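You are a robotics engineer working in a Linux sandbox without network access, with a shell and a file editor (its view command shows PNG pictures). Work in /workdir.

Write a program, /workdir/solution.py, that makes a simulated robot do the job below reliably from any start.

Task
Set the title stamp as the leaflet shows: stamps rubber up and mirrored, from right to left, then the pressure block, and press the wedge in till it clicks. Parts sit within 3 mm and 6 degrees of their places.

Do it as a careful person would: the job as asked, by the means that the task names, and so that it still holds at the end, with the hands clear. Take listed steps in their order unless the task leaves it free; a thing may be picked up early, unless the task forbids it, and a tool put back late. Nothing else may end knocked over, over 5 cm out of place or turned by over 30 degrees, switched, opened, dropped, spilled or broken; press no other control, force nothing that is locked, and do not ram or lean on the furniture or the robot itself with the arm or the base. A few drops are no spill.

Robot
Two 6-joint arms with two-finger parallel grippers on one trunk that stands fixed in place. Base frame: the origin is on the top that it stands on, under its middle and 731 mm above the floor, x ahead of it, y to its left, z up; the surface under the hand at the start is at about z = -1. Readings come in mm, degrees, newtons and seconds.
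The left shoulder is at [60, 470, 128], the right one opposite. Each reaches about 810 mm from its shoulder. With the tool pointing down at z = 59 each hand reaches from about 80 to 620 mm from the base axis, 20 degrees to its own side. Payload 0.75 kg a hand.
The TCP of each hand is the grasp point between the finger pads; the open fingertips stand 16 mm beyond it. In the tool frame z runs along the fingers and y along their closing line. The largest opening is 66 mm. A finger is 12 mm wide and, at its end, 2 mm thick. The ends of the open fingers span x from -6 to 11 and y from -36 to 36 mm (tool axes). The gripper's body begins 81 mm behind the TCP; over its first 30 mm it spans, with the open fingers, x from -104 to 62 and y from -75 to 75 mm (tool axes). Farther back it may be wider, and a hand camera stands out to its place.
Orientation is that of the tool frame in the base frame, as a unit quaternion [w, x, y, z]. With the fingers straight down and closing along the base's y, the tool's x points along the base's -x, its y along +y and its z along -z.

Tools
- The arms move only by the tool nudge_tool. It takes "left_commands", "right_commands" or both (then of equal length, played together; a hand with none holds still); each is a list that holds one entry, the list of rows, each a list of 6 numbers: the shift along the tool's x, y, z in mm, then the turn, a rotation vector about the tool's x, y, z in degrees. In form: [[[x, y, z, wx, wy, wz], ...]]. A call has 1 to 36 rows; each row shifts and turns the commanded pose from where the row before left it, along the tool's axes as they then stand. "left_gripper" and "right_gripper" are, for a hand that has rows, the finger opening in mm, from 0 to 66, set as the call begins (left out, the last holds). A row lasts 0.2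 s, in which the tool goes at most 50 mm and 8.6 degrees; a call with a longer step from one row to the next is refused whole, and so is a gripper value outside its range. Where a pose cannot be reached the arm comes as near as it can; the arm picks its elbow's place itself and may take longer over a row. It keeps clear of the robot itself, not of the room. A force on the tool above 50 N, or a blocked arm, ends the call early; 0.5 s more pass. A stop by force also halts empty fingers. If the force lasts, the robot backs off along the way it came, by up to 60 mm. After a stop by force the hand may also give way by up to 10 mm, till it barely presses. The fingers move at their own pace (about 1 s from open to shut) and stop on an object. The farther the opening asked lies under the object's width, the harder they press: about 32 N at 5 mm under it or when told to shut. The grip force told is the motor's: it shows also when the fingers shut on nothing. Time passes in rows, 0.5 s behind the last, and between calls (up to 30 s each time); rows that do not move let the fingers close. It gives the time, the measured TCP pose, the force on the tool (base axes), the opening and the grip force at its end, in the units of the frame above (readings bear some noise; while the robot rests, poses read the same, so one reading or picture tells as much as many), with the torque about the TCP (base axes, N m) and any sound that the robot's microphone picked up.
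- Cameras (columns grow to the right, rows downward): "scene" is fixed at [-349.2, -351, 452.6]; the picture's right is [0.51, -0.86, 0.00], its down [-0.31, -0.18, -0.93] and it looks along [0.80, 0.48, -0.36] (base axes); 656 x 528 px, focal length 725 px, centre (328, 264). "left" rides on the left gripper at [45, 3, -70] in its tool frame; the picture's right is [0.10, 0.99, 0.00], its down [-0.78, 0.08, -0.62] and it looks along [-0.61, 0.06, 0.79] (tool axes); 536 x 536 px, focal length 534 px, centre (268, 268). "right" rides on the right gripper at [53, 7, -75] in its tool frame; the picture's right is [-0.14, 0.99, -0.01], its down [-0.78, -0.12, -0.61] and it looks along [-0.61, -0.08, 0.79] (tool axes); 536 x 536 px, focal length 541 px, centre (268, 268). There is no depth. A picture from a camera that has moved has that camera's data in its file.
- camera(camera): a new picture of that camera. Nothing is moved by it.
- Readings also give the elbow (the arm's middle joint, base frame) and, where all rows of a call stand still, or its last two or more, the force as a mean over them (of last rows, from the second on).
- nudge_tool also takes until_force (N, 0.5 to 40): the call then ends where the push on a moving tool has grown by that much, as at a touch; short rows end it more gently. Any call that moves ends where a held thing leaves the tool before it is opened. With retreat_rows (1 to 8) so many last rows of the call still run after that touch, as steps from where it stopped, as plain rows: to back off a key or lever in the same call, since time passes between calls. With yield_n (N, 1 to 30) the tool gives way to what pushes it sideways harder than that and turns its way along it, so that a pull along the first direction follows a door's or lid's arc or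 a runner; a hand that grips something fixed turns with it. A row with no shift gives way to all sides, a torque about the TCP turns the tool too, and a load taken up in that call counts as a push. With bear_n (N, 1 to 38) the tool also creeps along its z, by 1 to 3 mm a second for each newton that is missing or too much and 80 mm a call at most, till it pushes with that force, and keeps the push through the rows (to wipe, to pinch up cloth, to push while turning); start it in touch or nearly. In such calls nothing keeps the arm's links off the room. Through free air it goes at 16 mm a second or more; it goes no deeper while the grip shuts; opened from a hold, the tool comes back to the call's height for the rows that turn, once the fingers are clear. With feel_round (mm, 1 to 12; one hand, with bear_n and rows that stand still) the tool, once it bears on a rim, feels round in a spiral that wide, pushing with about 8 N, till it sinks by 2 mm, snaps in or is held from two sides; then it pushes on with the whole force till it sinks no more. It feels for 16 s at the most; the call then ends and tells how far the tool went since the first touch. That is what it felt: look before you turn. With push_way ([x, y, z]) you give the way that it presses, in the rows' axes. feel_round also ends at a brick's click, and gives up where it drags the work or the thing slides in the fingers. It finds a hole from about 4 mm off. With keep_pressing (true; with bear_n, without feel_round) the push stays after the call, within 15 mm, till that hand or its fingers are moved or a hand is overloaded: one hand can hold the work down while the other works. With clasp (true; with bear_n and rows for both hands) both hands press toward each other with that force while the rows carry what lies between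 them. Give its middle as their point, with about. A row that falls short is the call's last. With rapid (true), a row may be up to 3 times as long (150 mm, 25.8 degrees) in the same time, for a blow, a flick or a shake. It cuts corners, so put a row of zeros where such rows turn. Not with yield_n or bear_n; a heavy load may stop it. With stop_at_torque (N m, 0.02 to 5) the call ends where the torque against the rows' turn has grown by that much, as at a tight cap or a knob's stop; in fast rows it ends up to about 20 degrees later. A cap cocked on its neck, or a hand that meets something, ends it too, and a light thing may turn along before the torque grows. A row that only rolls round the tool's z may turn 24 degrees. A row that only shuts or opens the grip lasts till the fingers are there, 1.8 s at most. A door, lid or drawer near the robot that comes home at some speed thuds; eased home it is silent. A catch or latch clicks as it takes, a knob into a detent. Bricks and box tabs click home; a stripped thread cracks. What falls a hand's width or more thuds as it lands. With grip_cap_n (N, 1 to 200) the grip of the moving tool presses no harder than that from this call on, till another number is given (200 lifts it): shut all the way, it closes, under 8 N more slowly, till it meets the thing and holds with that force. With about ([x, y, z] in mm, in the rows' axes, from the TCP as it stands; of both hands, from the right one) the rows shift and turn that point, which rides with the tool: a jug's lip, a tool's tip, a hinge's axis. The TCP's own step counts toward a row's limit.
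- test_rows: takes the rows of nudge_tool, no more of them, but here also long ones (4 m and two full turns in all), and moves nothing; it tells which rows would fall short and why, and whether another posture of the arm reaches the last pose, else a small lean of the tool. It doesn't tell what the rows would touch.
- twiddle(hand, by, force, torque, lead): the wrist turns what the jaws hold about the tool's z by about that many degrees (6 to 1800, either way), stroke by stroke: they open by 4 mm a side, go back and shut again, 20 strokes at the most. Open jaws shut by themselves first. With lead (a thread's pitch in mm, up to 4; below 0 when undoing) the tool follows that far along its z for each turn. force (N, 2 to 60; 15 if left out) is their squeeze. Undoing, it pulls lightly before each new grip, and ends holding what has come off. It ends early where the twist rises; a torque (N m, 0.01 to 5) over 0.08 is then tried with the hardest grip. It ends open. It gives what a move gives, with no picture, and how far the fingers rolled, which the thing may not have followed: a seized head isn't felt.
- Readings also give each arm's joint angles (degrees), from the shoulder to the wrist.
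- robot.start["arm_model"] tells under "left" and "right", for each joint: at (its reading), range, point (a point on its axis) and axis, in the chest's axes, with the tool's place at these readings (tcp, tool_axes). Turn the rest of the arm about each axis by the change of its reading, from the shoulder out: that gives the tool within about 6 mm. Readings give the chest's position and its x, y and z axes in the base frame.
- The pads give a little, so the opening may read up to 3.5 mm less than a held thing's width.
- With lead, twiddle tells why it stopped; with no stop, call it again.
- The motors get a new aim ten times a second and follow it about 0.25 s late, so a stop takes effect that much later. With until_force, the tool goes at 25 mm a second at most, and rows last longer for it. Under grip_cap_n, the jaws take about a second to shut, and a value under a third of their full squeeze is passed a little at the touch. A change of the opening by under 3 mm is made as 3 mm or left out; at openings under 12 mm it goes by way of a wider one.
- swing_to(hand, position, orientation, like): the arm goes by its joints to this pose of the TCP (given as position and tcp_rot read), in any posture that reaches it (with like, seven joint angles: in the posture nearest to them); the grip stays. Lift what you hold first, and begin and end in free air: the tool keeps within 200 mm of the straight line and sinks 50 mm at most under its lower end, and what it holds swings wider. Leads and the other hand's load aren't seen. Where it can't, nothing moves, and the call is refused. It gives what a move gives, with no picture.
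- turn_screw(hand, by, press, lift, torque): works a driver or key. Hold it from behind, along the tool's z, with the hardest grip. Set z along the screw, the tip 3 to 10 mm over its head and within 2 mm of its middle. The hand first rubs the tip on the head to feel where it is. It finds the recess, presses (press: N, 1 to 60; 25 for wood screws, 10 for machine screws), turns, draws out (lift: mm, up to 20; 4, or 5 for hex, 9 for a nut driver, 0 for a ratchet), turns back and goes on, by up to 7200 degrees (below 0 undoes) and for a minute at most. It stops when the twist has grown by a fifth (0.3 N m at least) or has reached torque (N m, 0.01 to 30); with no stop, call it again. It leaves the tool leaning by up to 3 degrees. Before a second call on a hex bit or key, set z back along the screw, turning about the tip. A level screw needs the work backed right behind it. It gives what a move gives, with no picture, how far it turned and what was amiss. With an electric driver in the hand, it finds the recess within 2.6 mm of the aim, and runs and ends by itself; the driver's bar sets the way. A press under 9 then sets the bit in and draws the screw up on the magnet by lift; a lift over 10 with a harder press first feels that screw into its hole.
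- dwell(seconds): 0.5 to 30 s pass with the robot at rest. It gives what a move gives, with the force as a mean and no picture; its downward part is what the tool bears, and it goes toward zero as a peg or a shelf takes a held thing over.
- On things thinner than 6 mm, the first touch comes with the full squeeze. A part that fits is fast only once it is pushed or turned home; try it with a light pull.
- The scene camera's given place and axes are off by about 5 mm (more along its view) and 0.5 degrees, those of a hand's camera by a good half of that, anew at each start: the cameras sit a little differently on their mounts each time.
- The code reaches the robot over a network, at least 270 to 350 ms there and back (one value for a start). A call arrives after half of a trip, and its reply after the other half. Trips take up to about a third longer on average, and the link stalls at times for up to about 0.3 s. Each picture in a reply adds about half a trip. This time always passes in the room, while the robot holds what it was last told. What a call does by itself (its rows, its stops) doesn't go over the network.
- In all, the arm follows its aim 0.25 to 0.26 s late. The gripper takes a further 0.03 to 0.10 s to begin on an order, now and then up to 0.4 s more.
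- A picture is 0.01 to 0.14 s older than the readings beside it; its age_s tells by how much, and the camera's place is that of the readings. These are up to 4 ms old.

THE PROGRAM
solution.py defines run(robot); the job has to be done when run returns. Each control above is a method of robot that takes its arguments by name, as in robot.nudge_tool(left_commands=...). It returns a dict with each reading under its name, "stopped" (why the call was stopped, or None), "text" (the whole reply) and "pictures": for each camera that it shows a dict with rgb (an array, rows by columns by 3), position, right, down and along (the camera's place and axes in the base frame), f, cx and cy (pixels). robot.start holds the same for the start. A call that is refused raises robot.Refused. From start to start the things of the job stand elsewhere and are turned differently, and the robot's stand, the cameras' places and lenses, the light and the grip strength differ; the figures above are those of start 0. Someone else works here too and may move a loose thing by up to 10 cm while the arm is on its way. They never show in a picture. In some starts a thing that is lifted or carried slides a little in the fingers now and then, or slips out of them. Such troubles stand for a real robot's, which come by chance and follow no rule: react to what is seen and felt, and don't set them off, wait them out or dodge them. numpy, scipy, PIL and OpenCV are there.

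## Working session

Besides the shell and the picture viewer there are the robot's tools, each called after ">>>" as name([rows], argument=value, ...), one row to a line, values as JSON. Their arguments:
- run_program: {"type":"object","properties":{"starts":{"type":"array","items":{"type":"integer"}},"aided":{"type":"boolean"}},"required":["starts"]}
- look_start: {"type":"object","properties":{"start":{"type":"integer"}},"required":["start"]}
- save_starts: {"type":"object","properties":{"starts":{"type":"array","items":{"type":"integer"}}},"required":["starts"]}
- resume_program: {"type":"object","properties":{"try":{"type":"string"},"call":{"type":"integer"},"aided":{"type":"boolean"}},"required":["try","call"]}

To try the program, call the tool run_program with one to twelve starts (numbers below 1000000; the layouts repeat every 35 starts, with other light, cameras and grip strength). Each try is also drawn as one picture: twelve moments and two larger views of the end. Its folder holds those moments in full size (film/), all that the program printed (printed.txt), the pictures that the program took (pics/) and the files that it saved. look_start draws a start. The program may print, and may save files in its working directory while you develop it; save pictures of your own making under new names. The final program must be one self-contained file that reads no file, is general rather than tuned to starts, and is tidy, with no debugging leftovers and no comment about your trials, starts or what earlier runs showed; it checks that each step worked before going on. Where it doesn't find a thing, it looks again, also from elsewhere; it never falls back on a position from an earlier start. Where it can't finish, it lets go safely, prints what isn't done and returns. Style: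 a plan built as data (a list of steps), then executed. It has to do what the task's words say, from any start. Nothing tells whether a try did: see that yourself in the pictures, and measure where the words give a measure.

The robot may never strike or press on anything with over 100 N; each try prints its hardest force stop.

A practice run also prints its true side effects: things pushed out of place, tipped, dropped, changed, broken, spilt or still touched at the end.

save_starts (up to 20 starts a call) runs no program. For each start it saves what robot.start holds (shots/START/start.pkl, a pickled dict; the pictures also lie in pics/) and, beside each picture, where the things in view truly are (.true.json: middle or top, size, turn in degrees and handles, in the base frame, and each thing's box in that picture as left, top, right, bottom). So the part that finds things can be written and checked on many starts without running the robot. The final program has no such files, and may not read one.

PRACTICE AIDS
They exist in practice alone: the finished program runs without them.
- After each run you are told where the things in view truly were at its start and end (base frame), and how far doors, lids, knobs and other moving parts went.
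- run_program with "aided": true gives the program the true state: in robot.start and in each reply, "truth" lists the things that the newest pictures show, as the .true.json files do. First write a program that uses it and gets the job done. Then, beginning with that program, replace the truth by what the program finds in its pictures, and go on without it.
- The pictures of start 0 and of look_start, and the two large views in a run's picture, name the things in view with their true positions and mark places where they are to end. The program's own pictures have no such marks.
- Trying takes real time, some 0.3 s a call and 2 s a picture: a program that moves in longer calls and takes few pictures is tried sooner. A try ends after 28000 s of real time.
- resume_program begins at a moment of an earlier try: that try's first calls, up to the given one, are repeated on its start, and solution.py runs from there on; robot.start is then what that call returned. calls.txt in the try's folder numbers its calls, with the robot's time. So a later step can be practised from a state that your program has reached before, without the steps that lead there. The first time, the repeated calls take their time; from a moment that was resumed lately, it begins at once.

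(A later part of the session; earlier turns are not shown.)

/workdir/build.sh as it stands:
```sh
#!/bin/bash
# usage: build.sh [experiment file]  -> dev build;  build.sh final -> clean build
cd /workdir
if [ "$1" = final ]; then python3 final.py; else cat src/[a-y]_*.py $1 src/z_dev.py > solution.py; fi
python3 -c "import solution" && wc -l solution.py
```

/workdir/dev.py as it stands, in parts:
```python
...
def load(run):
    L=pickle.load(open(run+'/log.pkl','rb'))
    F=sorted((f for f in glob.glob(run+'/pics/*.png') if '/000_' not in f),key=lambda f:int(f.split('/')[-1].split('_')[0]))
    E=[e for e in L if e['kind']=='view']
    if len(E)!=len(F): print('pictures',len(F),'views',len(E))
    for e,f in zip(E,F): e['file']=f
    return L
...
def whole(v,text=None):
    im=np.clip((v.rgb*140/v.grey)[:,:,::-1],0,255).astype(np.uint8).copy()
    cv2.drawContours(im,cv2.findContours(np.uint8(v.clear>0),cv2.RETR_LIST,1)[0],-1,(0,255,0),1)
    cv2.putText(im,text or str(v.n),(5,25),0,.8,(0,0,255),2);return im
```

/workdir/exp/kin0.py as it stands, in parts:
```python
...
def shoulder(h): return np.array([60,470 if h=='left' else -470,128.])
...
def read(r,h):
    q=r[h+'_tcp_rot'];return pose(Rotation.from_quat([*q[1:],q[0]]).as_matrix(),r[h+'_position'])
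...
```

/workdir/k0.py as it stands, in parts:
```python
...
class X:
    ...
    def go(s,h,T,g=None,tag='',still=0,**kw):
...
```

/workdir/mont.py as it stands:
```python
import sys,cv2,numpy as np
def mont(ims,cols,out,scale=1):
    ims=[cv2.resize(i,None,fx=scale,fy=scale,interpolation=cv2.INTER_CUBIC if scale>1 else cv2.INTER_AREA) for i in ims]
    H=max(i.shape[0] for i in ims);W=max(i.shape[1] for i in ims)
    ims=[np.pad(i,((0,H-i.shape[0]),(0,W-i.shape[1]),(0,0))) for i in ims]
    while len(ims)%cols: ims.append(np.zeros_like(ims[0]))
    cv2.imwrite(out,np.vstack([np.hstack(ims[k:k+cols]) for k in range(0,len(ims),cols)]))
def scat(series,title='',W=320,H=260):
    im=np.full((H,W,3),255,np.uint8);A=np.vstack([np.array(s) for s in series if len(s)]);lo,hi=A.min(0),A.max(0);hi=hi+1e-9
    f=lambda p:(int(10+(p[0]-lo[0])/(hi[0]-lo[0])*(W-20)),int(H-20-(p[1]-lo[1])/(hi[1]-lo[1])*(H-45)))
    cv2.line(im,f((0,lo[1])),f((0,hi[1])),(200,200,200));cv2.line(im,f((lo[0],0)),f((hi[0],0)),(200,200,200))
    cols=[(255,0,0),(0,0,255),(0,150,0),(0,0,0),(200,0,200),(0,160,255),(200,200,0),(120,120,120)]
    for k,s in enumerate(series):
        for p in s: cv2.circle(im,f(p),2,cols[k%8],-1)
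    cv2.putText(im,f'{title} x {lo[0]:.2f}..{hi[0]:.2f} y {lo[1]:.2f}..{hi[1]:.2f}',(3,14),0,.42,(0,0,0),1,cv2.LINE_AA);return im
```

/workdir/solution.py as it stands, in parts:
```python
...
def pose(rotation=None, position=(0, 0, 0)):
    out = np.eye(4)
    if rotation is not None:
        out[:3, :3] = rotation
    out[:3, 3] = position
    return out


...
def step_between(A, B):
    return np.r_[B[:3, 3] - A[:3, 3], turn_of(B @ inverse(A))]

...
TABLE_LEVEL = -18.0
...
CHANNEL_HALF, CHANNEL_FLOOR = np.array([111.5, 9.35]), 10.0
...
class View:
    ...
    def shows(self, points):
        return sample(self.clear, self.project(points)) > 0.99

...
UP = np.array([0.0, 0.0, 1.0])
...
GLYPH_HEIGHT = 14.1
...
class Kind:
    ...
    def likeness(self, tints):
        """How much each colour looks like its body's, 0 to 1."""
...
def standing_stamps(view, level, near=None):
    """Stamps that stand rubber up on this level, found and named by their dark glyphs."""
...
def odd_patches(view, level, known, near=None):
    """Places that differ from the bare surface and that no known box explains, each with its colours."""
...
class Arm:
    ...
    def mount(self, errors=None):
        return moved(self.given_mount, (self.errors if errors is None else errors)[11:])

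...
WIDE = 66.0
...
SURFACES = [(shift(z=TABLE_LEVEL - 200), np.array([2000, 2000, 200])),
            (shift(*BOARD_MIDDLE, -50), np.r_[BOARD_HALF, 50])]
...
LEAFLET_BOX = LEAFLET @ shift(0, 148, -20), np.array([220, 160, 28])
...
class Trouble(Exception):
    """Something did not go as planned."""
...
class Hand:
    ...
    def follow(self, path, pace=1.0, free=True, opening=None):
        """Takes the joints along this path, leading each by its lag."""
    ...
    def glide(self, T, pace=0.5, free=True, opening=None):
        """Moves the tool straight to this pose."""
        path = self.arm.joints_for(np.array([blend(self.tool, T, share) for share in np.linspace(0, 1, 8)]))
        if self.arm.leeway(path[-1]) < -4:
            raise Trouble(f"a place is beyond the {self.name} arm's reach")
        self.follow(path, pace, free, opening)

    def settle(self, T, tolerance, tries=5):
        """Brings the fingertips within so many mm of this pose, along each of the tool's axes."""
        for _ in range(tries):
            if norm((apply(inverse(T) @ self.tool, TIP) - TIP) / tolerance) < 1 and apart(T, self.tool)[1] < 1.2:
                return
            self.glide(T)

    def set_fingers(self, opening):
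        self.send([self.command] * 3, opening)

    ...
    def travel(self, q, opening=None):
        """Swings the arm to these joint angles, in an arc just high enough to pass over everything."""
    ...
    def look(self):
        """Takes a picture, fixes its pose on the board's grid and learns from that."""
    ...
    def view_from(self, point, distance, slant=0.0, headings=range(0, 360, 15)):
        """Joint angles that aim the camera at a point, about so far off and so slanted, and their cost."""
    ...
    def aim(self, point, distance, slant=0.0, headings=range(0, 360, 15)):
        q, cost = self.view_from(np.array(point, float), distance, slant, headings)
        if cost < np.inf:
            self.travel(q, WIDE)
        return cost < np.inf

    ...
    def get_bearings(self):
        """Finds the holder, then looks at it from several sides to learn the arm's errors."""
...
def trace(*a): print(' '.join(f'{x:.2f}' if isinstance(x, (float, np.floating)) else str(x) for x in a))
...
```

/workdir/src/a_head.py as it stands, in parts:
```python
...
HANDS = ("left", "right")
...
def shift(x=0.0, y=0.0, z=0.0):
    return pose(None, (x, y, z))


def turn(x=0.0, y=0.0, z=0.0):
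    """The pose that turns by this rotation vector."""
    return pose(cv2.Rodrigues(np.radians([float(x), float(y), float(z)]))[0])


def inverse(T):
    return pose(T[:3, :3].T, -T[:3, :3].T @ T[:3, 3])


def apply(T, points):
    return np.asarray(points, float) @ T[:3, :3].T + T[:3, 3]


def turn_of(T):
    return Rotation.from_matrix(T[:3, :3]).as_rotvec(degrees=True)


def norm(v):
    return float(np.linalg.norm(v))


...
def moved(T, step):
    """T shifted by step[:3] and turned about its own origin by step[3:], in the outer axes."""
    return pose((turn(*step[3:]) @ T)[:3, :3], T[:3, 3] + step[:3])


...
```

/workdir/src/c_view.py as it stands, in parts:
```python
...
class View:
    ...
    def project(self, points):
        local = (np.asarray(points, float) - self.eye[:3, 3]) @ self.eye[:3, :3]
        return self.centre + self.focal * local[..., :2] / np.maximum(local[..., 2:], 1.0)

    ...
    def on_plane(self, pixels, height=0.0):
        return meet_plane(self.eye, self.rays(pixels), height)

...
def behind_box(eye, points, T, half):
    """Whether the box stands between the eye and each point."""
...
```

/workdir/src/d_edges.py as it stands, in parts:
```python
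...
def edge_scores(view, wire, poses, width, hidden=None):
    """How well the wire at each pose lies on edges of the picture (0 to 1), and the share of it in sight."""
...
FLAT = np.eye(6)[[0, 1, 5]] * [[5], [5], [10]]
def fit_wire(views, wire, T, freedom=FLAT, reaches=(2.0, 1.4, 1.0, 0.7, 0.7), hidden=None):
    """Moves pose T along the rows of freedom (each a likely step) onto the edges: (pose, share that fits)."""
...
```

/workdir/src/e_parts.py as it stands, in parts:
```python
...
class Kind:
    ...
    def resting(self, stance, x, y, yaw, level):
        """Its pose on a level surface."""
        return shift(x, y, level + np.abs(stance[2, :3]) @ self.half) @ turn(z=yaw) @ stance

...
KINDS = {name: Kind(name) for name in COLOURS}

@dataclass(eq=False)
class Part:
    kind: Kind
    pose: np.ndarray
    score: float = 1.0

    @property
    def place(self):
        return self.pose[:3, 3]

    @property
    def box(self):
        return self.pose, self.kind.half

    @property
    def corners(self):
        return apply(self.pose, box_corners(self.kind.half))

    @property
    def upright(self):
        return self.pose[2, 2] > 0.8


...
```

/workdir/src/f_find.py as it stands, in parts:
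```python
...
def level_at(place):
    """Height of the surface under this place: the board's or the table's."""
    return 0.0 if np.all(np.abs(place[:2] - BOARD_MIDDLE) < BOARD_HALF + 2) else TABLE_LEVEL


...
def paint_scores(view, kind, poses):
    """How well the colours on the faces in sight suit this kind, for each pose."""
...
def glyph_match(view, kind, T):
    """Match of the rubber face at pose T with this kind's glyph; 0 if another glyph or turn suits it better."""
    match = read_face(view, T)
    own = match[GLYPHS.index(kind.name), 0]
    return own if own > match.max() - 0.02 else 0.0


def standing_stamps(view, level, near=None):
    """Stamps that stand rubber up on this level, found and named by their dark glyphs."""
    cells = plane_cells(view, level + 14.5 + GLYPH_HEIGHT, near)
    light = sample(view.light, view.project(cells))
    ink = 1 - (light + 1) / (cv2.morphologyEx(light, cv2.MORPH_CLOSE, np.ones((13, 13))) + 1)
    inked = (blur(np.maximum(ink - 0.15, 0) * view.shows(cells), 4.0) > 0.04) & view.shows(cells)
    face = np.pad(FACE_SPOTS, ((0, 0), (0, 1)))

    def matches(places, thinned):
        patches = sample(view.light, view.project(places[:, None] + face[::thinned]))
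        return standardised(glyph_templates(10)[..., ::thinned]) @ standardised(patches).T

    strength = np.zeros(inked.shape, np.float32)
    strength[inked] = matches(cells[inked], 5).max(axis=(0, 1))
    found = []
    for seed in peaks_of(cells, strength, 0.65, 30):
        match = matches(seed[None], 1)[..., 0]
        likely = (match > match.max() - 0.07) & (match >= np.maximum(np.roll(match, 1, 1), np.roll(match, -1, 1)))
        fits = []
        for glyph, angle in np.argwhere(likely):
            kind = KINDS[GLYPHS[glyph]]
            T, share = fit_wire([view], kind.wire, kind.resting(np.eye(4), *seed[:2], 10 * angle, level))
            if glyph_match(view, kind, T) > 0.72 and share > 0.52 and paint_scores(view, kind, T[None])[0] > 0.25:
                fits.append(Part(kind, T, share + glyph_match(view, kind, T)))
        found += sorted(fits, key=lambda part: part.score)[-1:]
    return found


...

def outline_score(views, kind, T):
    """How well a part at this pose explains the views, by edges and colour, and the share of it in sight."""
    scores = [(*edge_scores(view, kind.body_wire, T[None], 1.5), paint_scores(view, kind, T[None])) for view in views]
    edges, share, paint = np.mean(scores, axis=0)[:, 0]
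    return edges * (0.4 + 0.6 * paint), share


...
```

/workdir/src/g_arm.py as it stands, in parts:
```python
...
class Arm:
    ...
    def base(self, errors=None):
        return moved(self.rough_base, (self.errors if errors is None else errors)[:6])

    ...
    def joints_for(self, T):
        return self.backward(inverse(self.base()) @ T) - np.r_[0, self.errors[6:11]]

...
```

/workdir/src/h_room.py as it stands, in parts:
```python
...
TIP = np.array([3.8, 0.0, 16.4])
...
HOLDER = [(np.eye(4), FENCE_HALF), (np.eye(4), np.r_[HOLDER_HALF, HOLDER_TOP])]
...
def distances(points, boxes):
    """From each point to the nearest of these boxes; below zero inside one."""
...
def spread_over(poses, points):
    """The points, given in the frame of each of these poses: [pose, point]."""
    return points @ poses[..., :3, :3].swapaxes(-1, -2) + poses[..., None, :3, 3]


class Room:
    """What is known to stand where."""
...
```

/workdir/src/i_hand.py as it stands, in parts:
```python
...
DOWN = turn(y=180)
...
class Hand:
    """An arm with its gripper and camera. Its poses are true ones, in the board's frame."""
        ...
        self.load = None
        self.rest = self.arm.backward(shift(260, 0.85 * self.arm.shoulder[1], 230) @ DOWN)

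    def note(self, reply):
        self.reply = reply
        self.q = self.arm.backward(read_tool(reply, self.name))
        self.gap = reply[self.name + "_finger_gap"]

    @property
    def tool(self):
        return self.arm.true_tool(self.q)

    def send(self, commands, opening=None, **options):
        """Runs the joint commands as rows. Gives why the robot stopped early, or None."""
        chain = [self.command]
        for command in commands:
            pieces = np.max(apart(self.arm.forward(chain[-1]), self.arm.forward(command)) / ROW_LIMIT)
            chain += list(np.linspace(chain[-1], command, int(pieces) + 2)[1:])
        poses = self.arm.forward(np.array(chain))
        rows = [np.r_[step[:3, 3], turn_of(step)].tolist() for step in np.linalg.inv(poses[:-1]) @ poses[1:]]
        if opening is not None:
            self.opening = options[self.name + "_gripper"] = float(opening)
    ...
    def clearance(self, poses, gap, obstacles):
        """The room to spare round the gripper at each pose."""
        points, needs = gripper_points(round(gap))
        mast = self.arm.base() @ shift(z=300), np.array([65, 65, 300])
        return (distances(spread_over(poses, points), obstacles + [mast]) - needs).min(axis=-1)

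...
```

View /workdir/view/a.png

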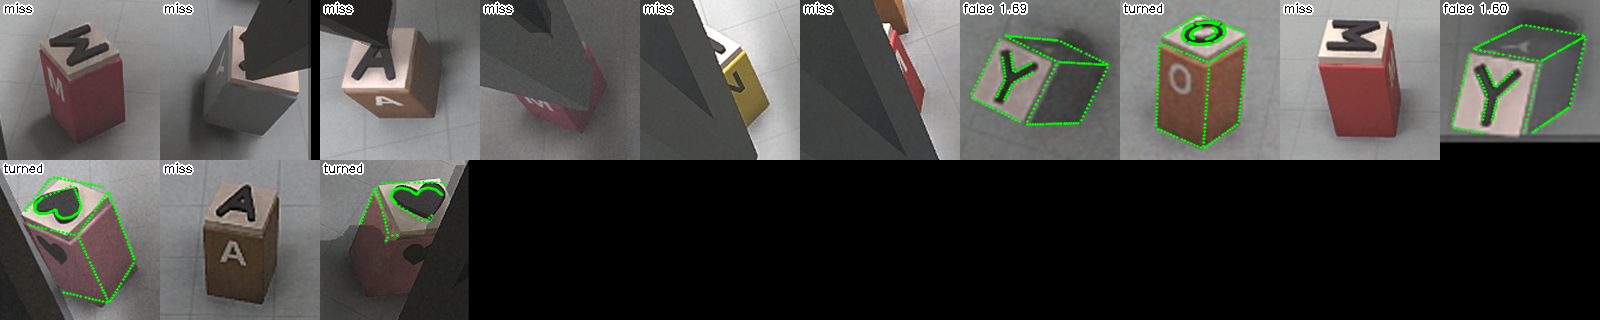

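```bash
cd /workdir; python3 - <<'E'
s=open('src/f_find.py').read()
a=s.index("def outline_score")
s=s[:a]+'''def outline_score(views, kind, T, hidden=None):
    """How well a part at this pose explains the views, by edges and colour."""
    edges, shares = np.array([edge_scores(view, kind.body_wire, T[None], 1.5, hidden) for view in views])[..., 0].T
    paints = np.array([paint_scores(view, kind, T[None])[0] for view in views])
    return float(np.average(edges * (0.4 + 0.6 * paints), weights=shares + 1e-6))


def rough_scores(views, kind, poses, hidden=None):
    widths = [max(2.0, 1.2 * view.focal / norm(poses[0, :3, 3] - view.eye[:3, 3])) for view in views]
    return sum(edge_scores(view, kind.rough_wire, poses, width, hidden)[0] for view, width in zip(views, widths))


def best_outline(views, kind, seed, level, hidden=None):
    """The part of this kind, resting on this level near the seed, that suits the views best."""
    nudges = np.array([shift(x, y) for x in np.arange(-10, 11, 2.0) for y in np.arange(-10, 11, 2.0)])
    fits = []
    for stance, span in kind.outlines:
        middle = views[0].on_plane(views[0].project(seed), kind.resting(stance, 0, 0, 0, level)[2, 3])
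        poses = np.array([kind.resting(stance, *middle, yaw, level) for yaw in range(0, span, 10)])
        poses = (nudges[:, None] @ poses).reshape(-1, 4, 4)
        paint = np.mean([paint_scores(view, kind, poses) for view in views], axis=0)
        likely = paint >= np.percentile(paint, 70)
        rough = poses[likely][np.argmax(rough_scores(views, kind, poses[likely], hidden) * (0.4 + 0.6 * paint[likely]))]
        for way in (0, 180)[:1 + (span == 360)]:
            T = fit_wire(views, kind.body_wire, moved(rough, np.r_[0, 0, 0, 0, 0, way]), hidden=hidden)[0]
            fits.append(Part(kind, T, outline_score(views, kind, T, hidden)))
    return max(fits, key=lambda part: part.score)


def refit(view, part, freedom=FLAT, hidden=None):
    """The part's pose in this view, sought along the rows of freedom round where it was, and the share that fits."""
    kind = part.kind
    steps = np.array(list(itertools.product(np.linspace(-1.2, 1.2, 9), repeat=3))) @ freedom[:3]
    poses = np.array([moved(part.pose, step) for step in steps])
    rough = poses[np.argmax(rough_scores([view], kind, poses, hidden))]
    wire = kind.wire if part.named else kind.body_wire
    return max((fit_wire([view], wire, T, freedom, hidden=hidden) for T in (part.pose, rough)), key=lambda fit: fit[1])


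def hidden_by(boxes):
    """A test of which points these boxes hide from an eye."""
    return lambda eye, points: np.any([behind_box(eye, points, T, half - 0.6) for T, half in boxes], axis=0)

'''
open('src/f_find.py','w').write(s)
s=open('src/e_parts.py').read()
s=s.replace("    score: float = 1.0\n","    score: float = 1.0\n    named: bool = False\n")
s=s.replace('''@dataclass(eq=False)
class Part:
''','''@dataclass(eq=False)
class Part:
    """A part as it was seen. It is named once its glyph has been read."""
''')
s=s.replace('''    @property
    def upright(self):''','''    @property
    def level(self):
        return self.corners[:, 2].min()

    @property
    def upright(self):''')
open('src/e_parts.py','w').write(s)
s=open('src/f_find.py').read()
s=s.replace("share + glyph_match(view, kind, T)))","share + glyph_match(view, kind, T), named=True))")
open('src/f_find.py','w').write(s)
s=open('src/i_hand.py').read()
s=s.replace('''        mast = self.arm.base() @ shift(z=300), np.array([65, 65, 300])
        return (distances(spread_over(poses, points), obstacles + [mast]) - needs).min(axis=-1)''','''        robot = [(self.arm.base(), np.array([65, 65, 600])), (self.arm.base() @ shift(*self.arm.shoulder[:2]), np.array([60, 60, 160]))]
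        return (distances(spread_over(poses, points), obstacles + robot) - needs).min(axis=-1)''')
open('src/i_hand.py','w').write(s)
E
cat > src/j_plan.py <<'E'
# ------------------------------------------------------------------ choosing grips

HOVER = 40.0
REGRIP_COST = 2.5


@dataclass
class Move:
    """One hand takes a part by a grip (the tool's pose in the part's frame) to a stop, or to its slot if None."""
    hand: Hand
    grip: np.ndarray
    stop: np.ndarray
    cost: float


@lru_cache(None)
def grips_of(kind):
    """All the grips of a kind, and what each costs: shallow ones hold less well."""
    options = list(itertools.product((0, 90, 180, 270), np.arange(-180, 180, 7.5), (0, 5)))
    grips = [shift(z=kind.grip_height) @ turn(z=side) @ DOWN @ turn(y=lean) @ shift(*-TIP) @ shift(z=-shallow)
             for side, lean, shallow in options]
    return np.array(grips), np.array(options)[:, 2] * 1.5


def grip_width(kind, grip):
    return 2 * kind.half[np.argmax(np.abs(grip[:3, 1]))]


def grip_costs(hand, kind, places, obstacles):
    """What it costs this hand to hold the part by each grip at each of these poses: [place, grip]."""
    tools = places[:, None] @ grips_of(kind)[0]
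    tilts = np.degrees(np.arccos(np.clip(-tools[..., 2, 2], -1, 1)))
    costs = np.where(tilts < 55, (tilts / 25) ** 2, np.inf)
    some = np.isfinite(costs)
    leeway = np.min([hand.arm.leeway(hand.arm.joints_for(shift(z=lift) @ tools[some])) for lift in (0, HOVER)], axis=0)
    costs[some] += np.where(leeway > 0, 1.5 * np.exp(-np.abs(leeway) / 5), np.inf)
    some = np.isfinite(costs)
    room = hand.clearance(tools[some], 25, obstacles)
    costs[some] += np.where(room > 0, 1.5 * np.exp(-np.abs(room) / 2), np.inf)
    return costs


def free_spots(hands, room, part):
    """Places on the board with room all round where the part can be put down to be taken anew."""
    spots = np.array([(x, y, 10) for x in range(-300, 301, 15) for y in range(-90, 141, 15)], float)
    space = distances(spots, HOLDER + [other.box for other in room.loose if other is not part])
    spots, space = spots[space > 27], space[space > 27]
    ranges = [np.linalg.norm((spots - apply(hand.arm.base(), hand.arm.shoulder))[:, :2], axis=1) for hand in hands]
    chosen = []
    for effort in [np.maximum(*ranges)] * 3 + [np.abs(reach - 470) + np.abs(spots[:, 0]) / 3 for reach in ranges] * 2:
        fresh = np.all([np.linalg.norm(spots - spot, axis=1) > 50 for spot in chosen], axis=0)
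        chosen.append(spots[np.argmin(np.where(fresh, effort - 2 * np.minimum(space, 50), np.inf))])
    return chosen


def plan_move(hands, room, part, slot):
    """The first move of the cheapest chain of grips that brings the part into its slot, or None."""
    kind, obstacles = part.kind, room.obstacles(but=part)
    grips, extras = grips_of(kind)

    def costs_at(places):
        return np.hstack([grip_costs(hand, kind, np.array(places), obstacles) + extras / 2 for hand in hands])

    ends = np.array([slot @ twin for twin in kind.twins])
    over_row = np.maximum(-(ends[:, None] @ grips)[..., 0, 2], 0)
    setting = (costs_at(ends) + np.tile(np.where(np.abs(grips[:, 1, 1]) > 0.9, 6 * over_row, np.inf), 2)).min(axis=0)
    taking = costs_at([part.pose])[0]
    onward, stops = np.where(part.named or not kind.is_stamp, setting, np.inf), [None] * len(setting)
    if (taking + onward).min() > REGRIP_COST + taking.min() + setting.min():
        stances = [np.eye(4)] + ([] if part.upright else [turn(y=90) @ turn(z=roll) for roll in range(0, 360, 90)])
        places = [kind.resting(stance, *spot[:2], yaw, 0.0)
                  for spot in free_spots(hands, room, part) for stance in stances for yaw in range(0, 360, 30)]
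        stopping = costs_at(places)
        later = setting
        for _ in range(3):
            ways = stopping + REGRIP_COST + (stopping + later).min(axis=1, keepdims=True)
            later = np.minimum(setting, ways.min(axis=0))
        stops = [places[i] if cost < direct else None for i, cost, direct in zip(ways.argmin(0), ways.min(0), onward)]
        onward = np.minimum(onward, ways.min(axis=0))
    best = np.argmin(taking + onward)
    cost = taking[best] + onward[best]
    return Move(hands[best // len(grips)], grips[best % len(grips)], stops[best], cost) if cost < np.inf else None

E
cat > t16.py <<'E'
from dev import *
import json
class R:
    def __init__(s,n): s.start=pickle.load(open(f'shots/{n}/start.pkl','rb'))
def layout(n):
    T={}
    for f in glob.glob(f'shots/{n}/pics/*.true.json'):
        for t in json.load(open(f))['things']:
            if 'size' in t: T[(t['name'],*t['centre'])]=t
    T=list(T.values());H=[t for t in T if t['name']=='stamp holder'][0];B=shift(*H['centre'][:2],H['foot_top_z'][0])@turn(z=H['yaw']);P=[]
    for t in T:
        if max(t['size'])>40: continue
        k=KINDS[{'letter':'M','spare':'A','pressure':'block','locking':'wedge'}.get(t['name'].split()[0],t['name'].split()[0])]
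        X=inverse(B)@shift(*t['centre'])@turn(z=t['yaw'])
        P.append(Part(k,k.resting(turn(y=-t['tilt']),*X[:2,3],turn_of(X)[2],level_at(X[:3,3])),named=k.is_stamp and not t['tilt']))
    return B,P
if __name__=='__main__':
  for n in range(35):
    B,P=layout(n);room=Room();room.loose=P;hands=[Hand(R(n),h,room) for h in HANDS];out=[];t0=time.time()
    for h in hands: h.arm.rough_base=inverse(B)
    for name,x in(('M',102.5),('heart',12.5),('star',-41.5),('M',-77.5),('block',-93.5),('wedge',-106)):
        ps=[p for p in room.loose if p.kind.name==name]
        if not ps: continue
        p=max(ps,key=lambda p:-p.place[0]*x);slot=shift(x,0,10+p.kind.half[2]+(6 if name=='wedge' else 0));txt=name[0]+':'
        if name=='block': room.loose=[q for q in room.loose if q.kind.name in('A','block','wedge')]
        for i in range(5):
            m=plan_move(hands,room,p,slot)
            if not m: txt+='FAIL';break
            tl=lambda T:round(np.degrees(np.arccos(min(1,-(T@m.grip)[2,2]))))
            txt+=f"{m.hand.name[0]}{tl(p.pose)}>{tl(slot if m.stop is None else m.stop)} "
            if m.stop is None: break
            p.pose=m.stop;p.named=p.upright and p.kind.is_stamp
        room.loose.remove(p);out.append(txt)
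    print(n,B[:2,3],''.join(out),round(time.time()-t0))
E
python3 t16.py
```

```text
0 [323. 120.] M:l0>0 h:l0>0 s:l0>0 M:r0>0 l0>0 b:l0>0 w:l0>0 l38>52  1
1 [301.  55.] M:l0>0 h:l8>8 s:l0>0 M:r0>0 l0>0 b:l8>8 w:r8>8 l37>53  1
2 [289.  75.] M:l0>0 h:r8>8 s:l0>0 M:r0>0 l0>0 b:l0>0 w:l37>53  0
3 [278. -10.] M:l15>15 h:r0>0 s:l8>8 M:r8>8 b:l8>8 w:r0>0 l38>52  1
4 [288. -19.] M:l23>23 h:r0>0 s:l8>8 M:r0>0 b:l0>0 w:l38>52  0
5 [220.  -6.] M:l15>15 h:r0>0 s:l0>0 M:r0>0 b:l0>0 w:r0>0 l38>52  1
6 [305.  18.] M:l15>15 h:r0>0 s:l0>0 M:r15>15 b:l8>8 w:r8>8 l38>52  1
7 [308.  -3.] M:l15>15 h:r0>0 s:l0>0 M:r8>8 b:r8>8 l0>0 w:r0>0 l37>53  1
8 [300. 123.] M:l0>0 h:l0>0 s:l0>0 M:r0>0 l0>0 b:l0>0 w:l38>52  0
9 [276.   6.] M:l15>15 h:r0>0 s:l0>0 M:r8>8 b:l8>8 w:r0>0 l37>53  1
10 [ 293. -106.] M:l0>0 r0>0 h:r8>8 s:r0>0 M:r0>0 b:r0>0 w:r37>53 r0>0  1
11 [263. -51.] M:l0>0 r0>0 h:r0>0 s:l0>0 M:r0>0 b:r0>0 w:l38>52  0
12 [319. -47.] M:l0>0 r0>0 h:r0>0 s:l8>8 M:r0>0 b:r0>0 w:r8>8 l38>52  1
13 [265. -28.] M:l23>23 h:r0>0 s:l0>0 M:r0>0 b:r0>0 w:r0>0 l38>52  1
14 [304.  26.] M:l15>15 h:r0>0 s:l0>0 M:r0>0 l45>45 l0>0 b:r8>8 l0>0 w:r0>0 l38>52  2
15 [291.  11.] M:l15>15 h:r0>0 s:l0>0 M:r15>15 b:l0>0 w:l15>15  0
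16 [324.  40.] M:l8>8 h:r0>0 s:l0>0 M:r0>0 l0>0 b:r15>15 l0>0 w:r0>0 l38>52  1
17 [246. -39.] M:l0>0 r0>0 h:r0>0 s:l0>0 M:r0>0 b:r0>0 w:l38>52  0
18 [282. -57.] M:l0>0 r0>0 h:r0>0 s:l0>0 M:r0>0 b:r0>0 w:r0>0 l38>52  1
19 [321. -49.] M:l0>0 r0>0 h:r0>0 s:r0>0 M:r0>0 b:l23>23 w:r37>53 l0>0  0
20 [308. -39.] M:l0>0 r0>0 h:r0>0 s:l0>0 M:r0>0 b:r15>15 w:r0>0 l38>52  1
21 [326.  92.] M:l0>0 h:l8>8 s:l0>0 M:r0>0 l0>0 b:l8>8 w:r15>15 l38>52  1
22 [232. -33.] M:l0>0 r0>0 s:l0>0 M:r0>0 b:l0>0 w:r0>0 r37>53 l0>0  1
23 [300.  -1.] M:l15>15 h:r0>0 s:l0>0 M:r0>0 l0>0 b:l23>23 w:l38>52  1
24 [291. -17.] M:l23>23 h:r0>0 s:l0>0 M:r8>8 b:l0>0 w:l38>52  0
25 [313.  -4.] M:l15>15 h:r0>0 s:l0>0 M:r8>8 b:l8>8 w:r0>0 l38>52  1
26 [312.  -8.] M:l23>23 h:r0>0 s:l0>0 M:r8>8 b:l8>8 w:r0>0 l38>52  1
27 [311.  35.] M:l8>8 h:r0>0 s:l8>8 M:r0>0 l0>0 b:r8>8 l0>0 w:r0>0 l38>52  1
28 [305.  43.] M:l8>8 h:r0>0 s:l0>0 M:r0>0 l0>0 b:l0>0 w:l15>15 l38>52  1
29 [312.  -9.] M:l23>23 h:r0>0 s:l0>0 M:r8>8 b:l0>0 w:r38>52 l0>0  0
30 [304.   4.] M:l15>15 h:r0>0 s:l0>0 M:r15>15 b:l15>15 w:l37>53  0
31 [334. -80.] M:l0>0 r0>0 h:r0>0 s:r15>15 M:r0>0 b:r0>0 w:r0>0 l38>52  1
32 [336.  82.] M:l0>0 h:r0>0 l0>0 s:l0>0 M:r0>0 l0>0 b:l0>0 w:l38>52  1
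33 [252.   5.] M:l8>8 h:r0>0 s:l0>0 M:r8>8 b:l0>0 w:r45>45 l0>0  0
34 [255. -50.] M:l0>0 r0>0 h:r0>0 s:l0>0 M:r0>0 b:r0>0 w:r38>53 l0>0  0
```

```bash
cd /workdir; cat > src/k_scout.py <<'E'
# ------------------------------------------------------------------ keeping track of the parts

SURVEY = [(side * x, y) for side in (1, -1) for x, y in ((60, -40), (190, -40), (320, -40), (320, 100), (190, 100), (60, 100))]
SURROUNDINGS = [(side * x, y) for side in (1, -1) for x, y in ((90, -160), (270, -160), (430, -60), (430, 120), (290, 220), (90, 190))]
SEEN, SURE = 0.33, 0.42


class Scout:
    """Looks for parts with the hands' cameras and keeps the room up to date."""

    def __init__(self, hands, room):
        self.hands, self.room = hands, room

    def use(self, hand):
        """Sends the other hand to its rest."""
        for other in self.hands:
            if other is not hand and np.abs(other.q - other.rest)[:3].max() > 3:
                other.travel(other.rest)
        return hand

    def view_of(self, point, distance, slant=0.0, headings=range(0, 360, 15)):
        """A view of this point by whichever hand has it easier, or None."""
        point = np.array(point, float)
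        hand = min(self.hands, key=lambda hand: hand.view_from(point, distance, slant, headings)[1])
        return hand.look() if self.use(hand).aim(point, distance, slant, headings) else None

    def enter(self, part):
        """Notes a part, in place of whatever was thought to be there."""
        self.room.loose = [other for other in self.room.loose if norm(other.place - part.place) > 14] + [part]

    def note_stamps(self, view, level=0.0):
        in_row = hidden_by([part.box for part in self.room.row] + SURFACES)
        for part in standing_stamps(view, level):
            if rests(part, self.room) and not in_row(view.eye[:3, 3], part.place + GLYPH_HEIGHT * UP):
                self.enter(part)

    def note_others(self, view, kinds, level=0.0):
        """Notes parts of these kinds, however they lie, wherever the view shows something unexplained."""
        known = HOLDER + [LEAFLET_BOX] + [part.box for part in self.room.row + self.room.loose if part.named]
        for seed, tints in odd_patches(view, level, known):
            fits = [best_outline([view], kind, seed, level) for kind in kinds if kind.likeness(tints).mean() > 0.2]
            for part in fits:
                rivals = [other.score for other in self.room.loose if norm(other.place - part.place) < 20]
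                if part.score > max(rivals + [SEEN]) and view.shows(part.corners).all() and rests(part, self.room):
                    trace("noted", part.kind.name, part.place, part.score)
                    self.enter(part)

    def survey(self):
        views = [view for view in (self.view_of((x, y, 0), 300) for x, y in SURVEY) if view]
        for view in views:
            self.note_stamps(view)
        for view in views:
            self.note_others(view, [KINDS["block"], KINDS["wedge"]])

    def inspect(self, part):
        """Looks closely from three sides at a part known only by its outline: the part as it is then, or None."""
        views = [self.view_of(part.place, 150, 38, range(way - 30, way + 31, 15)) for way in (330, 90, 210)]
        views = [view for view in views if view]
        self.room.loose.remove(part)
        for view in views:
            self.note_stamps(view, part.level)
        if not views or any(other.named and norm(other.place - part.place) < 14 for other in self.room.loose):
            return None
        hidden = hidden_by(self.room.obstacles())
        found = best_outline(views, part.kind, part.place, part.level, hidden)
        trace("inspected", found.kind.name, found.place, found.pose[:3, 2], found.score)
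        if found.score > SURE:
            self.enter(found)
            return found
        return None

    def recall(self, kind, slot):
        """The known part of this kind that is nearest to the slot, made sure of; or None."""
        while True:
            parts = [part for part in self.room.loose if part.kind is kind]
            if not parts:
                return None
            part = min(parts, key=lambda part: norm(part.place - slot[:3, 3]) if part.named else 9999 - part.score)
            part = part if part.named else self.inspect(part)
            if part:
                return part

    def find(self, kind, slot, last_seen):
        """A part of this kind: a known one, else the first that a search outward from last_seen brings up."""
        places = sorted(SURVEY + SURROUNDINGS, key=lambda place: norm(place - last_seen[:2]))
        for slant, place in itertools.product((0, 25), [last_seen[:2]] + places):
            part = self.recall(kind, slot)
            if part:
                return part
            view = self.view_of(np.r_[place, 0], 300, slant)
            for level in (0.0, TABLE_LEVEL) if view else ():
                self.note_stamps(view, level)
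                if not any(part.kind is kind for part in self.room.loose):
                    self.note_others(view, [kind], level)
        return self.recall(kind, slot)


def rests(part, room):
    return abs(level_at(part.place) - part.level) < 1

E
cat > src/l_job.py <<'E'
# ------------------------------------------------------------------ the job

IN_HAND = np.eye(6)[[0, 2, 4, 1, 3, 5]] * [[3], [3], [8], [1], [2], [2]]
PLAY = 3.0


@dataclass
class Step:
    action: str
    kind: Kind = None
    slot: np.ndarray = None


def make_plan(title):
    """The steps of the job; the row is filled from its right end."""
    steps, edge = [], CHANNEL_HALF[0]
    for kind in (KINDS[name] for name in [*title, "block", "wedge"]):
        steps.append(Step("set", kind, kind.resting(np.eye(4), edge - kind.half[0], 0, 0, CHANNEL_FLOOR)))
        edge -= 2 * kind.half[0]
    return steps + [Step("press", KINDS["wedge"], steps[-1].slot)]


class Job:
    def __init__(self, robot):
        self.room = Room()
        self.hands = [Hand(robot, name, self.room) for name in HANDS]
        self.scout = Scout(self.hands, self.room)

    def look_round(self):
        for hand in self.hands:
            hand.follow(np.linspace(hand.q, hand.rest, 9))
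        for hand in self.hands:
            self.scout.use(hand).get_bearings()
        self.scout.survey()
        trace([(p.kind.name, *np.round(p.place[:2]).tolist()) for p in self.room.loose])

    def pick(self, hand, part, grip):
        width = grip_width(part.kind, grip)
        self.scout.use(hand).travel(hand.arm.joints_for(shift(z=HOVER) @ part.pose @ grip), WIDE)
        view = hand.look()
        self.room.loose.remove(part)
        T, share = refit(view, part, hidden=hidden_by(self.room.obstacles()))
        trace("  hover", step_between(part.pose, T), share, view.on_grid)
        if share < 0.4 or part.named and glyph_match(view, part.kind, T) < 0.6:
            raise Trouble("it is no longer where it was")
        part.pose = T
        openings = [width + more for more in (18, 14, 11)]
        opening = next((gap for gap in openings if hand.clearance(T @ grip, gap, [p.box for p in self.room.loose] + HOLDER) > 2), width + 8)
        hand.glide(shift(z=20) @ T @ grip, opening=opening)
        hand.settle(shift(z=20) @ T @ grip, (2.5, 2, 4))
        hand.glide(T @ grip)
        trace("  down", step_between(T @ grip, hand.tool))
        hand.settle(T @ grip, (1.2, 1.5, 1.2))
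        trace("  settled", step_between(T @ grip, hand.tool))
        hand.set_fingers(0)
        hand.load = Part(part.kind, inverse(hand.tool) @ T, named=part.named)
        hand.load.pose[1, 3] = 0
        trace("  gap", hand.gap, hand.reply[hand.name + "_finger_force"])
        hand.glide(shift(z=HOVER) @ T @ grip)
        self.gauge(hand)

    def gauge(self, hand):
        """Measures how the part sits in the fingers."""
        if hand.gap < 4:
            raise Trouble("it is not in the fingers")
        view, load = hand.look(), hand.load
        view.eye = hand.arm.mount()
        T, share = refit(view, load, IN_HAND)
        trace("  in hand", view.n, step_between(load.pose, T), share, hand.gap, view.on_grid)
        load.pose = T

    def let_go(self, hand):
        part = Part(hand.load.kind, hand.tool @ hand.load.pose, named=hand.load.named)
        hand.set_fingers(hand.gap + 12)
        hand.load = None
        hand.glide(shift(z=HOVER) @ hand.tool)
        return part

    def put_down(self, hand, stop):
        hand.travel(hand.arm.joints_for(shift(z=HOVER) @ stop @ inverse(hand.load.pose)))
        self.gauge(hand)
        tool = stop @ inverse(hand.load.pose)
        hand.settle(shift(z=6) @ tool, (3, 3, 3))
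        hand.glide(shift(z=-0.5) @ tool, free=False)
        trace("  put", step_between(tool, hand.tool))
        part = self.let_go(hand)
        part.pose = stop
        self.scout.enter(part)

    def insert(self, hand, slot):
        kind = hand.load.kind
        wedge = kind.name == "wedge"
        entry = shift(x=-0.5 if wedge else -PLAY) @ slot
        hand.travel(hand.arm.joints_for(shift(z=HOVER) @ entry @ inverse(hand.load.pose)))
        self.gauge(hand)
        grip = inverse(hand.load.pose)
        hand.settle(shift(z=32) @ entry @ grip, (1.5, 2, 3))
        hand.settle(shift(z=16) @ entry @ grip, (1.2, 0.7, 2))
        trace("  rim", step_between(entry, hand.tool @ hand.load.pose))
        hand.glide(shift(z=1) @ entry @ grip, 0.2, free=False)
        trace("  in", step_between(entry, hand.tool @ hand.load.pose), hand.reply[hand.name + "_contact_force"])
        if not wedge:
            hand.glide(shift(x=2, z=0.5) @ slot @ grip, 0.2, free=False)
            trace("  slid", step_between(slot, hand.tool @ hand.load.pose), hand.reply[hand.name + "_contact_force"])
        part = self.let_go(hand)
        hand.set_fingers(50)
        view = hand.look()
        part.pose = slot
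        T, share = refit(view, part, np.eye(6)[[0, 2, 4, 1, 3, 5]] * [[3], [3], [5], [1], [2], [2]], hidden_by(self.room.obstacles()))
        trace("  sits", view.n, step_between(slot, T), share)
        part.pose = T
        self.room.row.append(part)

    def set(self, step):
        last_seen = step.slot[:3, 3]
        for _ in range(8):
            part = self.scout.find(step.kind, step.slot, last_seen)
            if part is None:
                return False
            last_seen = part.place
            move = plan_move(self.hands, self.room, part, step.slot)
            trace(step.kind.name, part.place, move.hand.name, move.cost, "slot" if move.stop is None else move.stop[:3, 3])
            try:
                self.pick(move.hand, part, move.grip)
                if move.stop is not None:
                    self.put_down(move.hand, move.stop)
                    continue
                self.insert(move.hand, min((step.slot @ twin for twin in step.kind.twins), key=lambda T: move.end_cost(T)))
                return True
            except Trouble as trouble:
                print(f"{step.kind.name}: {trouble}")
                if move.hand.load:
                    last_seen = move.hand.tool[:3, 3]
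                move.hand.load = None
        return False

    def press(self, step):
        return True


def run(robot):
    job = Job(robot)
    job.look_round()
    for step in make_plan("M O N T H heart O F star M E".split()):
        if not getattr(job, step.action)(step):
            break
    job.scout.use(None)
E
python3 - <<'E'
s=open('/workdir/src/j_plan.py').read()
a=s.index("@dataclass\nclass Move");b=s.index("@lru_cache")
s=s[:a]+'''@dataclass
class Move:
    """One hand takes a part by a grip (the tool's pose in the part's frame) to its slot or to a stop on the way."""
    hand: Hand
    grip: np.ndarray
    goal: np.ndarray
    final: bool


'''+s[b:]
a=s.index("    ends = np.array([slot")
s=s[:a]+'''    goals = [slot @ twin for twin in kind.twins]
    over_row = np.maximum(-(np.array(goals)[:, None] @ grips)[..., 0, 2], 0)
    setting = costs_at(goals) + np.tile(np.where(np.abs(grips[:, 1, 1]) > 0.9, 6 * over_row, np.inf), len(hands))
    taking = costs_at([part.pose])
    totals = taking + np.where(part.named or not kind.is_stamp, setting, np.inf)
    if totals.min() > REGRIP_COST + taking.min() + setting.min():
        stances = [np.eye(4)] + ([] if part.upright else [turn(y=90) @ turn(z=roll) for roll in range(0, 360, 90)])
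        stops = [kind.resting(stance, *spot[:2], yaw, 0.0)
                 for spot in free_spots(hands, room, part) for stance in stances for yaw in range(0, 360, 30)]
        stopping, onward = costs_at(stops), setting
        for _ in range(3):
            onward = np.vstack([setting, stopping + REGRIP_COST + (stopping + onward.min(axis=0)).min(axis=1)[:, None]])
        goals, totals = goals + stops, np.vstack([totals, taking + onward[len(setting):]])
    goal, best = np.unravel_index(totals.argmin(), totals.shape)
    if totals[goal, best] == np.inf:
        return None
    return Move(hands[best // len(grips)], grips[best % len(grips)], goals[goal], goal < len(setting))

'''
open('/workdir/src/j_plan.py','w').write(s)
s=open('/workdir/src/l_job.py').read()
s=s.replace('move.cost, "slot" if move.stop is None else move.stop[:3, 3])','move.goal[:3, 3], (part.pose @ move.grip)[:3, 2], (move.goal @ move.grip)[:3, 2], (move.goal @ move.grip)[:3, 0])')
s=s.replace("if move.stop is not None:","if not move.final:").replace("move.stop","move.goal").replace("min((step.slot @ twin for twin in step.kind.twins), key=lambda T: move.end_cost(T))","move.goal")
open('/workdir/src/l_job.py','w').write(s)
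s=open('/workdir/t16.py').read()
s=s.replace("slot if m.stop is None else m.stop","m.goal").replace("m.stop is None","m.final").replace("m.stop","m.goal")
open('/workdir/t16.py','w').write(s)
E
./build.sh; python3 -m pyflakes solution.py 2>&1 | head -3
```

```text
1430 solution.py
python3.13: No module named pyflakes
```

>>> run_program(starts=[4], aided=true)

```text
start 4: the program ran to its end; ended at 779 s after 360 calls; force stops 0; side effects: none; picture: runs/010_start4/film.png
truly, at the start (base frame, mm): letter stamp middle [298.0, 225.0, 31.0], turned 29.0 degrees; letter stamp middle [255.0, -288.0, 31.0], turned -92.0 degrees; letter stamp middle [176.0, 146.0, 31.0], turned 105.0 degrees; letter stamp middle [385.0, -368.0, 31.0], turned 22.0 degrees; letter stamp middle [338.0, 252.0, 31.0], turned 136.0 degrees; heart stamp middle [291.0, -204.0, 31.0], turned -126.0 degrees; letter stamp middle [339.0, 133.0, 31.0], turned 125.0 degrees; letter stamp middle [266.0, -336.0, 31.0], turned 1.0 degrees; star stamp middle [434.0, 23.0, 31.0], turned 134.0 degrees; letter stamp middle [347.0, -219.0, 31.0], turned -154.0 degrees; letter stamp middle [217.0, 242.0, 31.0], turned -13.0 degrees; pressure block middle [387.0, 5.0, 29.0], turned 23.0 degrees; locking wedge middle [442.0, -36.0, 21.0], turned -16.0 degrees; spare peg middle [354.0, -254.0, 31.0], turned -98.0 degrees; stamp holder middle [288.0, -19.0, 27.0], turned -85.0 degrees; setting board middle [318.0, -16.0, 12.0], turned -85.0 degrees
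truly, at the end (base frame, mm): letter stamp middle [297.0, -122.0, 41.0], turned -85.0 degrees; letter stamp middle [295.0, -104.0, 41.0], turned -85.0 degrees; letter stamp middle [294.0, -86.0, 41.0], turned 95.0 degrees; letter stamp middle [292.0, -68.0, 41.0], turned -85.0 degrees; letter stamp middle [291.0, -50.0, 41.0], turned 95.0 degrees; heart stamp middle [289.0, -32.0, 41.0], turned -85.0 degrees; letter stamp middle [288.0, -14.0, 41.0], turned 95.0 degrees; letter stamp middle [286.0, 4.0, 41.0], turned -85.0 degrees; star stamp middle [285.0, 22.0, 41.0], turned -85.0 degrees; letter stamp middle [282.0, 40.0, 41.0], turned -85.0 degrees; letter stamp middle [281.0, 58.0, 41.0], turned -85.0 degrees; pressure block middle [280.0, 74.0, 39.0], turned -86.0 degrees; locking wedge middle [278.0, 86.0, 43.0], turned 95.0 degrees; spare peg middle [236.0, 278.0, 31.0], turned -93.0 degrees; spare peg middle [354.0, -254.0, 31.0], turned -98.0 degrees; pink baby t-shirt middle [368.0, -560.0, 20.0], its own corners (two of the hem, then the upper outer ends) [[418.0, -583.0, 0.0], [360.0, -618.0, 0.0], [323.0, -593.0, -1.0], [440.0, -486.0, -1.0]], the middle of its top edge [340.0, -570.0, 28.0], 28% lying open
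 -1.] [ 1. -0. -0.]
  hover [-0.21  0.19  0.    0.    0.   -0.27] 0.88 True
  down [-1.38  0.85  1.14  0.05  0.14 -0.07]
  settled [-0.72 -0.72  0.45 -0.08  0.23 -0.18]
  gap 16.80 27.00
  in hand 267 [-0.13 -0.14 -0.37 -0.06 -0.07  0.26] 0.75 16.80 True
  in hand 269 [ 0.19  0.   -0.37 -0.21 -0.01  0.08] 0.75 16.80 True
  rim [ 0.17  0.62 15.43  0.06 -0.09 -0.07]
  in [-0.1   0.29  2.41  0.23  0.07 -0.06] [0.4, 1.7, 2.7]
  slid [ 0.99  0.28  0.8   0.14  0.15 -0.05] [4.4, 12.0, 0.4]
  sits 280 [ 0.84 -0.22  0.87  0.02 -0.18 -0.25] 0.85
E [-265.93  -47.21   14.5 ] left [-77.5   0.   24.5] [ 0.  0. -1.] [ 0.  0. -1.] [-1.  0. -0.]
  hover [0.15 0.2  0.   0.   0.   0.36] 0.84 True
  down [ 2.05 -0.24  1.37 -0.03 -0.24  0.  ]
  settled [ 0.42 -0.4  -0.26  0.14 -0.04  0.13]
  gap 16.80 26.90
  in hand 290 [ 0.62 -0.21 -0.02  0.11  0.46 -0.72] 0.80 16.80 True
  in hand 292 [ 0.06  0.02 -0.03 -0.16  0.06 -0.27] 0.80 16.80 True
  rim [ 0.77  0.04 15.98  0.07 -0.16  0.04]
  in [-0.3  -0.37  1.24  0.1   0.01  0.1 ] [1.2, -1.6, 1.8]
  slid [ 0.45  0.38  0.15 -0.2   0.36  0.08] [-2.9, 6.1, -0.4]
  sits 303 [-0.11  0.16  0.66 -0.28  3.07 -0.07] 0.87
inspected block [-14.81 100.97  13.  ] [0. 0. 1.] 0.55
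block [-14.81 100.97  13.  ] left [-93.5   0.   23. ] [-0.04  0.12 -0.99] [ 0.13 -0.   -0.99] [ 0.99 -0.    0.13]
  hover [-0.02  0.01  0.    0.    0.    0.1 ] 0.77 True
  down [ 1.43  0.26  0.97  0.32 -0.18  0.06]
  settled [ 0.91 -0.    0.26  0.18  0.03  0.07]
  gap 16.80 27.00
  in hand 319 [ 0.22 -0.4   0.07  0.77  0.31 -0.05] 0.92 16.80 True
  in hand 322 [ 0.22 -0.01 -0.35 -0.09 -0.35  0.08] 0.93 16.80 True
  rim [-0.08 -0.24 16.94  0.19  0.09  0.11]
  in [0.03 0.63 1.4  0.13 0.02 0.17] [0.9, -1.6, 2.9]
  slid [ 0.28  0.68  0.27 -0.04  0.2   0.31] [-2.8, 5.7, 0.5]
  sits 330 [ 0.14  0.4   1.01 -0.64 -0.56  0.18] 0.95
inspected wedge [ 30.63 152.48   5.  ] [-0.36 -0.93  0.  ] 0.65
wedge [ 30.63 152.48   5.  ] left [-105.5    0.    26. ] [ 0.26  0.66 -0.71] [ 0.71 -0.   -0.71] [ 0.71 -0.    0.71]
  hover [ 0.   -0.16  0.    0.   -0.    0.01] 0.97 True
  down [ 0.73  0.21  2.16  0.18 -0.05  0.01]
  settled [ 0.41  0.04 -0.24  0.12  0.16 -0.16]
  gap 17.10 26.70
  in hand 347 [-0.53 -0.21  0.99  0.05 -1.13  0.39] 0.87 17.10 True
  in hand 349 [-0.28  0.22  0.6   0.12  0.73 -0.34] 0.90 17.10 True
  rim [ 0.36  0.03 15.71  0.02 -0.09  0.18]
  in [ 1.12  0.69  2.37 -0.16 -0.18 -0.12] [0.5, -0.2, 1.5]
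  sits 359 [-0.4   0.3  -0.32  0.63  1.77 -0.51] 0.78
cpu 39 calls 360
```

View /workdir/runs/010_start4/film.png

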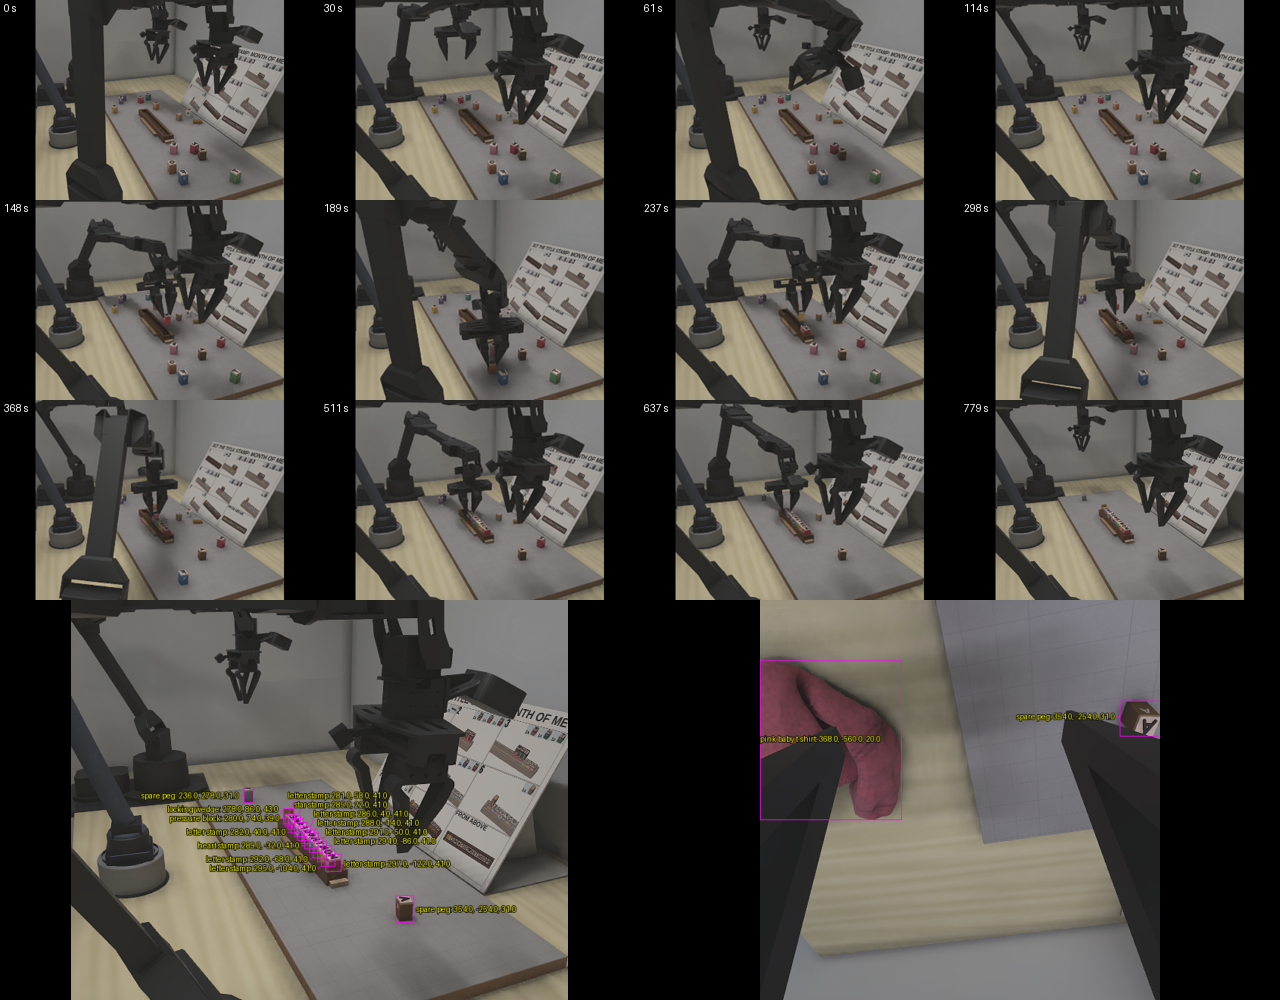

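```bash
cd /workdir
grep -c . runs/010_start4/printed.txt; grep -n "CALL\|: it\|noted\|^\[" runs/010_start4/printed.txt | cut -c1-400
```

```text
160
9:noted wedge [ 30.62 152.87   5.  ] 0.73
10:noted block [-14.69 100.99  13.  ] 0.60
11:noted block [-14.87 100.95  13.  ] 0.61
12:[('O', 265.0, -56.0), ('F', 313.0, -50.0), ('T', 356.0, 65.0), ('heart', 184.0, -13.0), ('A', 240.0, 45.0), ('M', 205.0, 41.0), ('Y', -300.0, -25.0), ('M', -242.0, 32.0), ('E', -266.0, -47.0), ('H', -266.0, 75.0), ('N', -174.0, -97.0), ('O', -147.0, 64.0), ('star', -29.0, 149.0), ('wedge', 31.0, 153.0), ('block', -15.0, 101.0)]
15:M: it is no longer where it was
```

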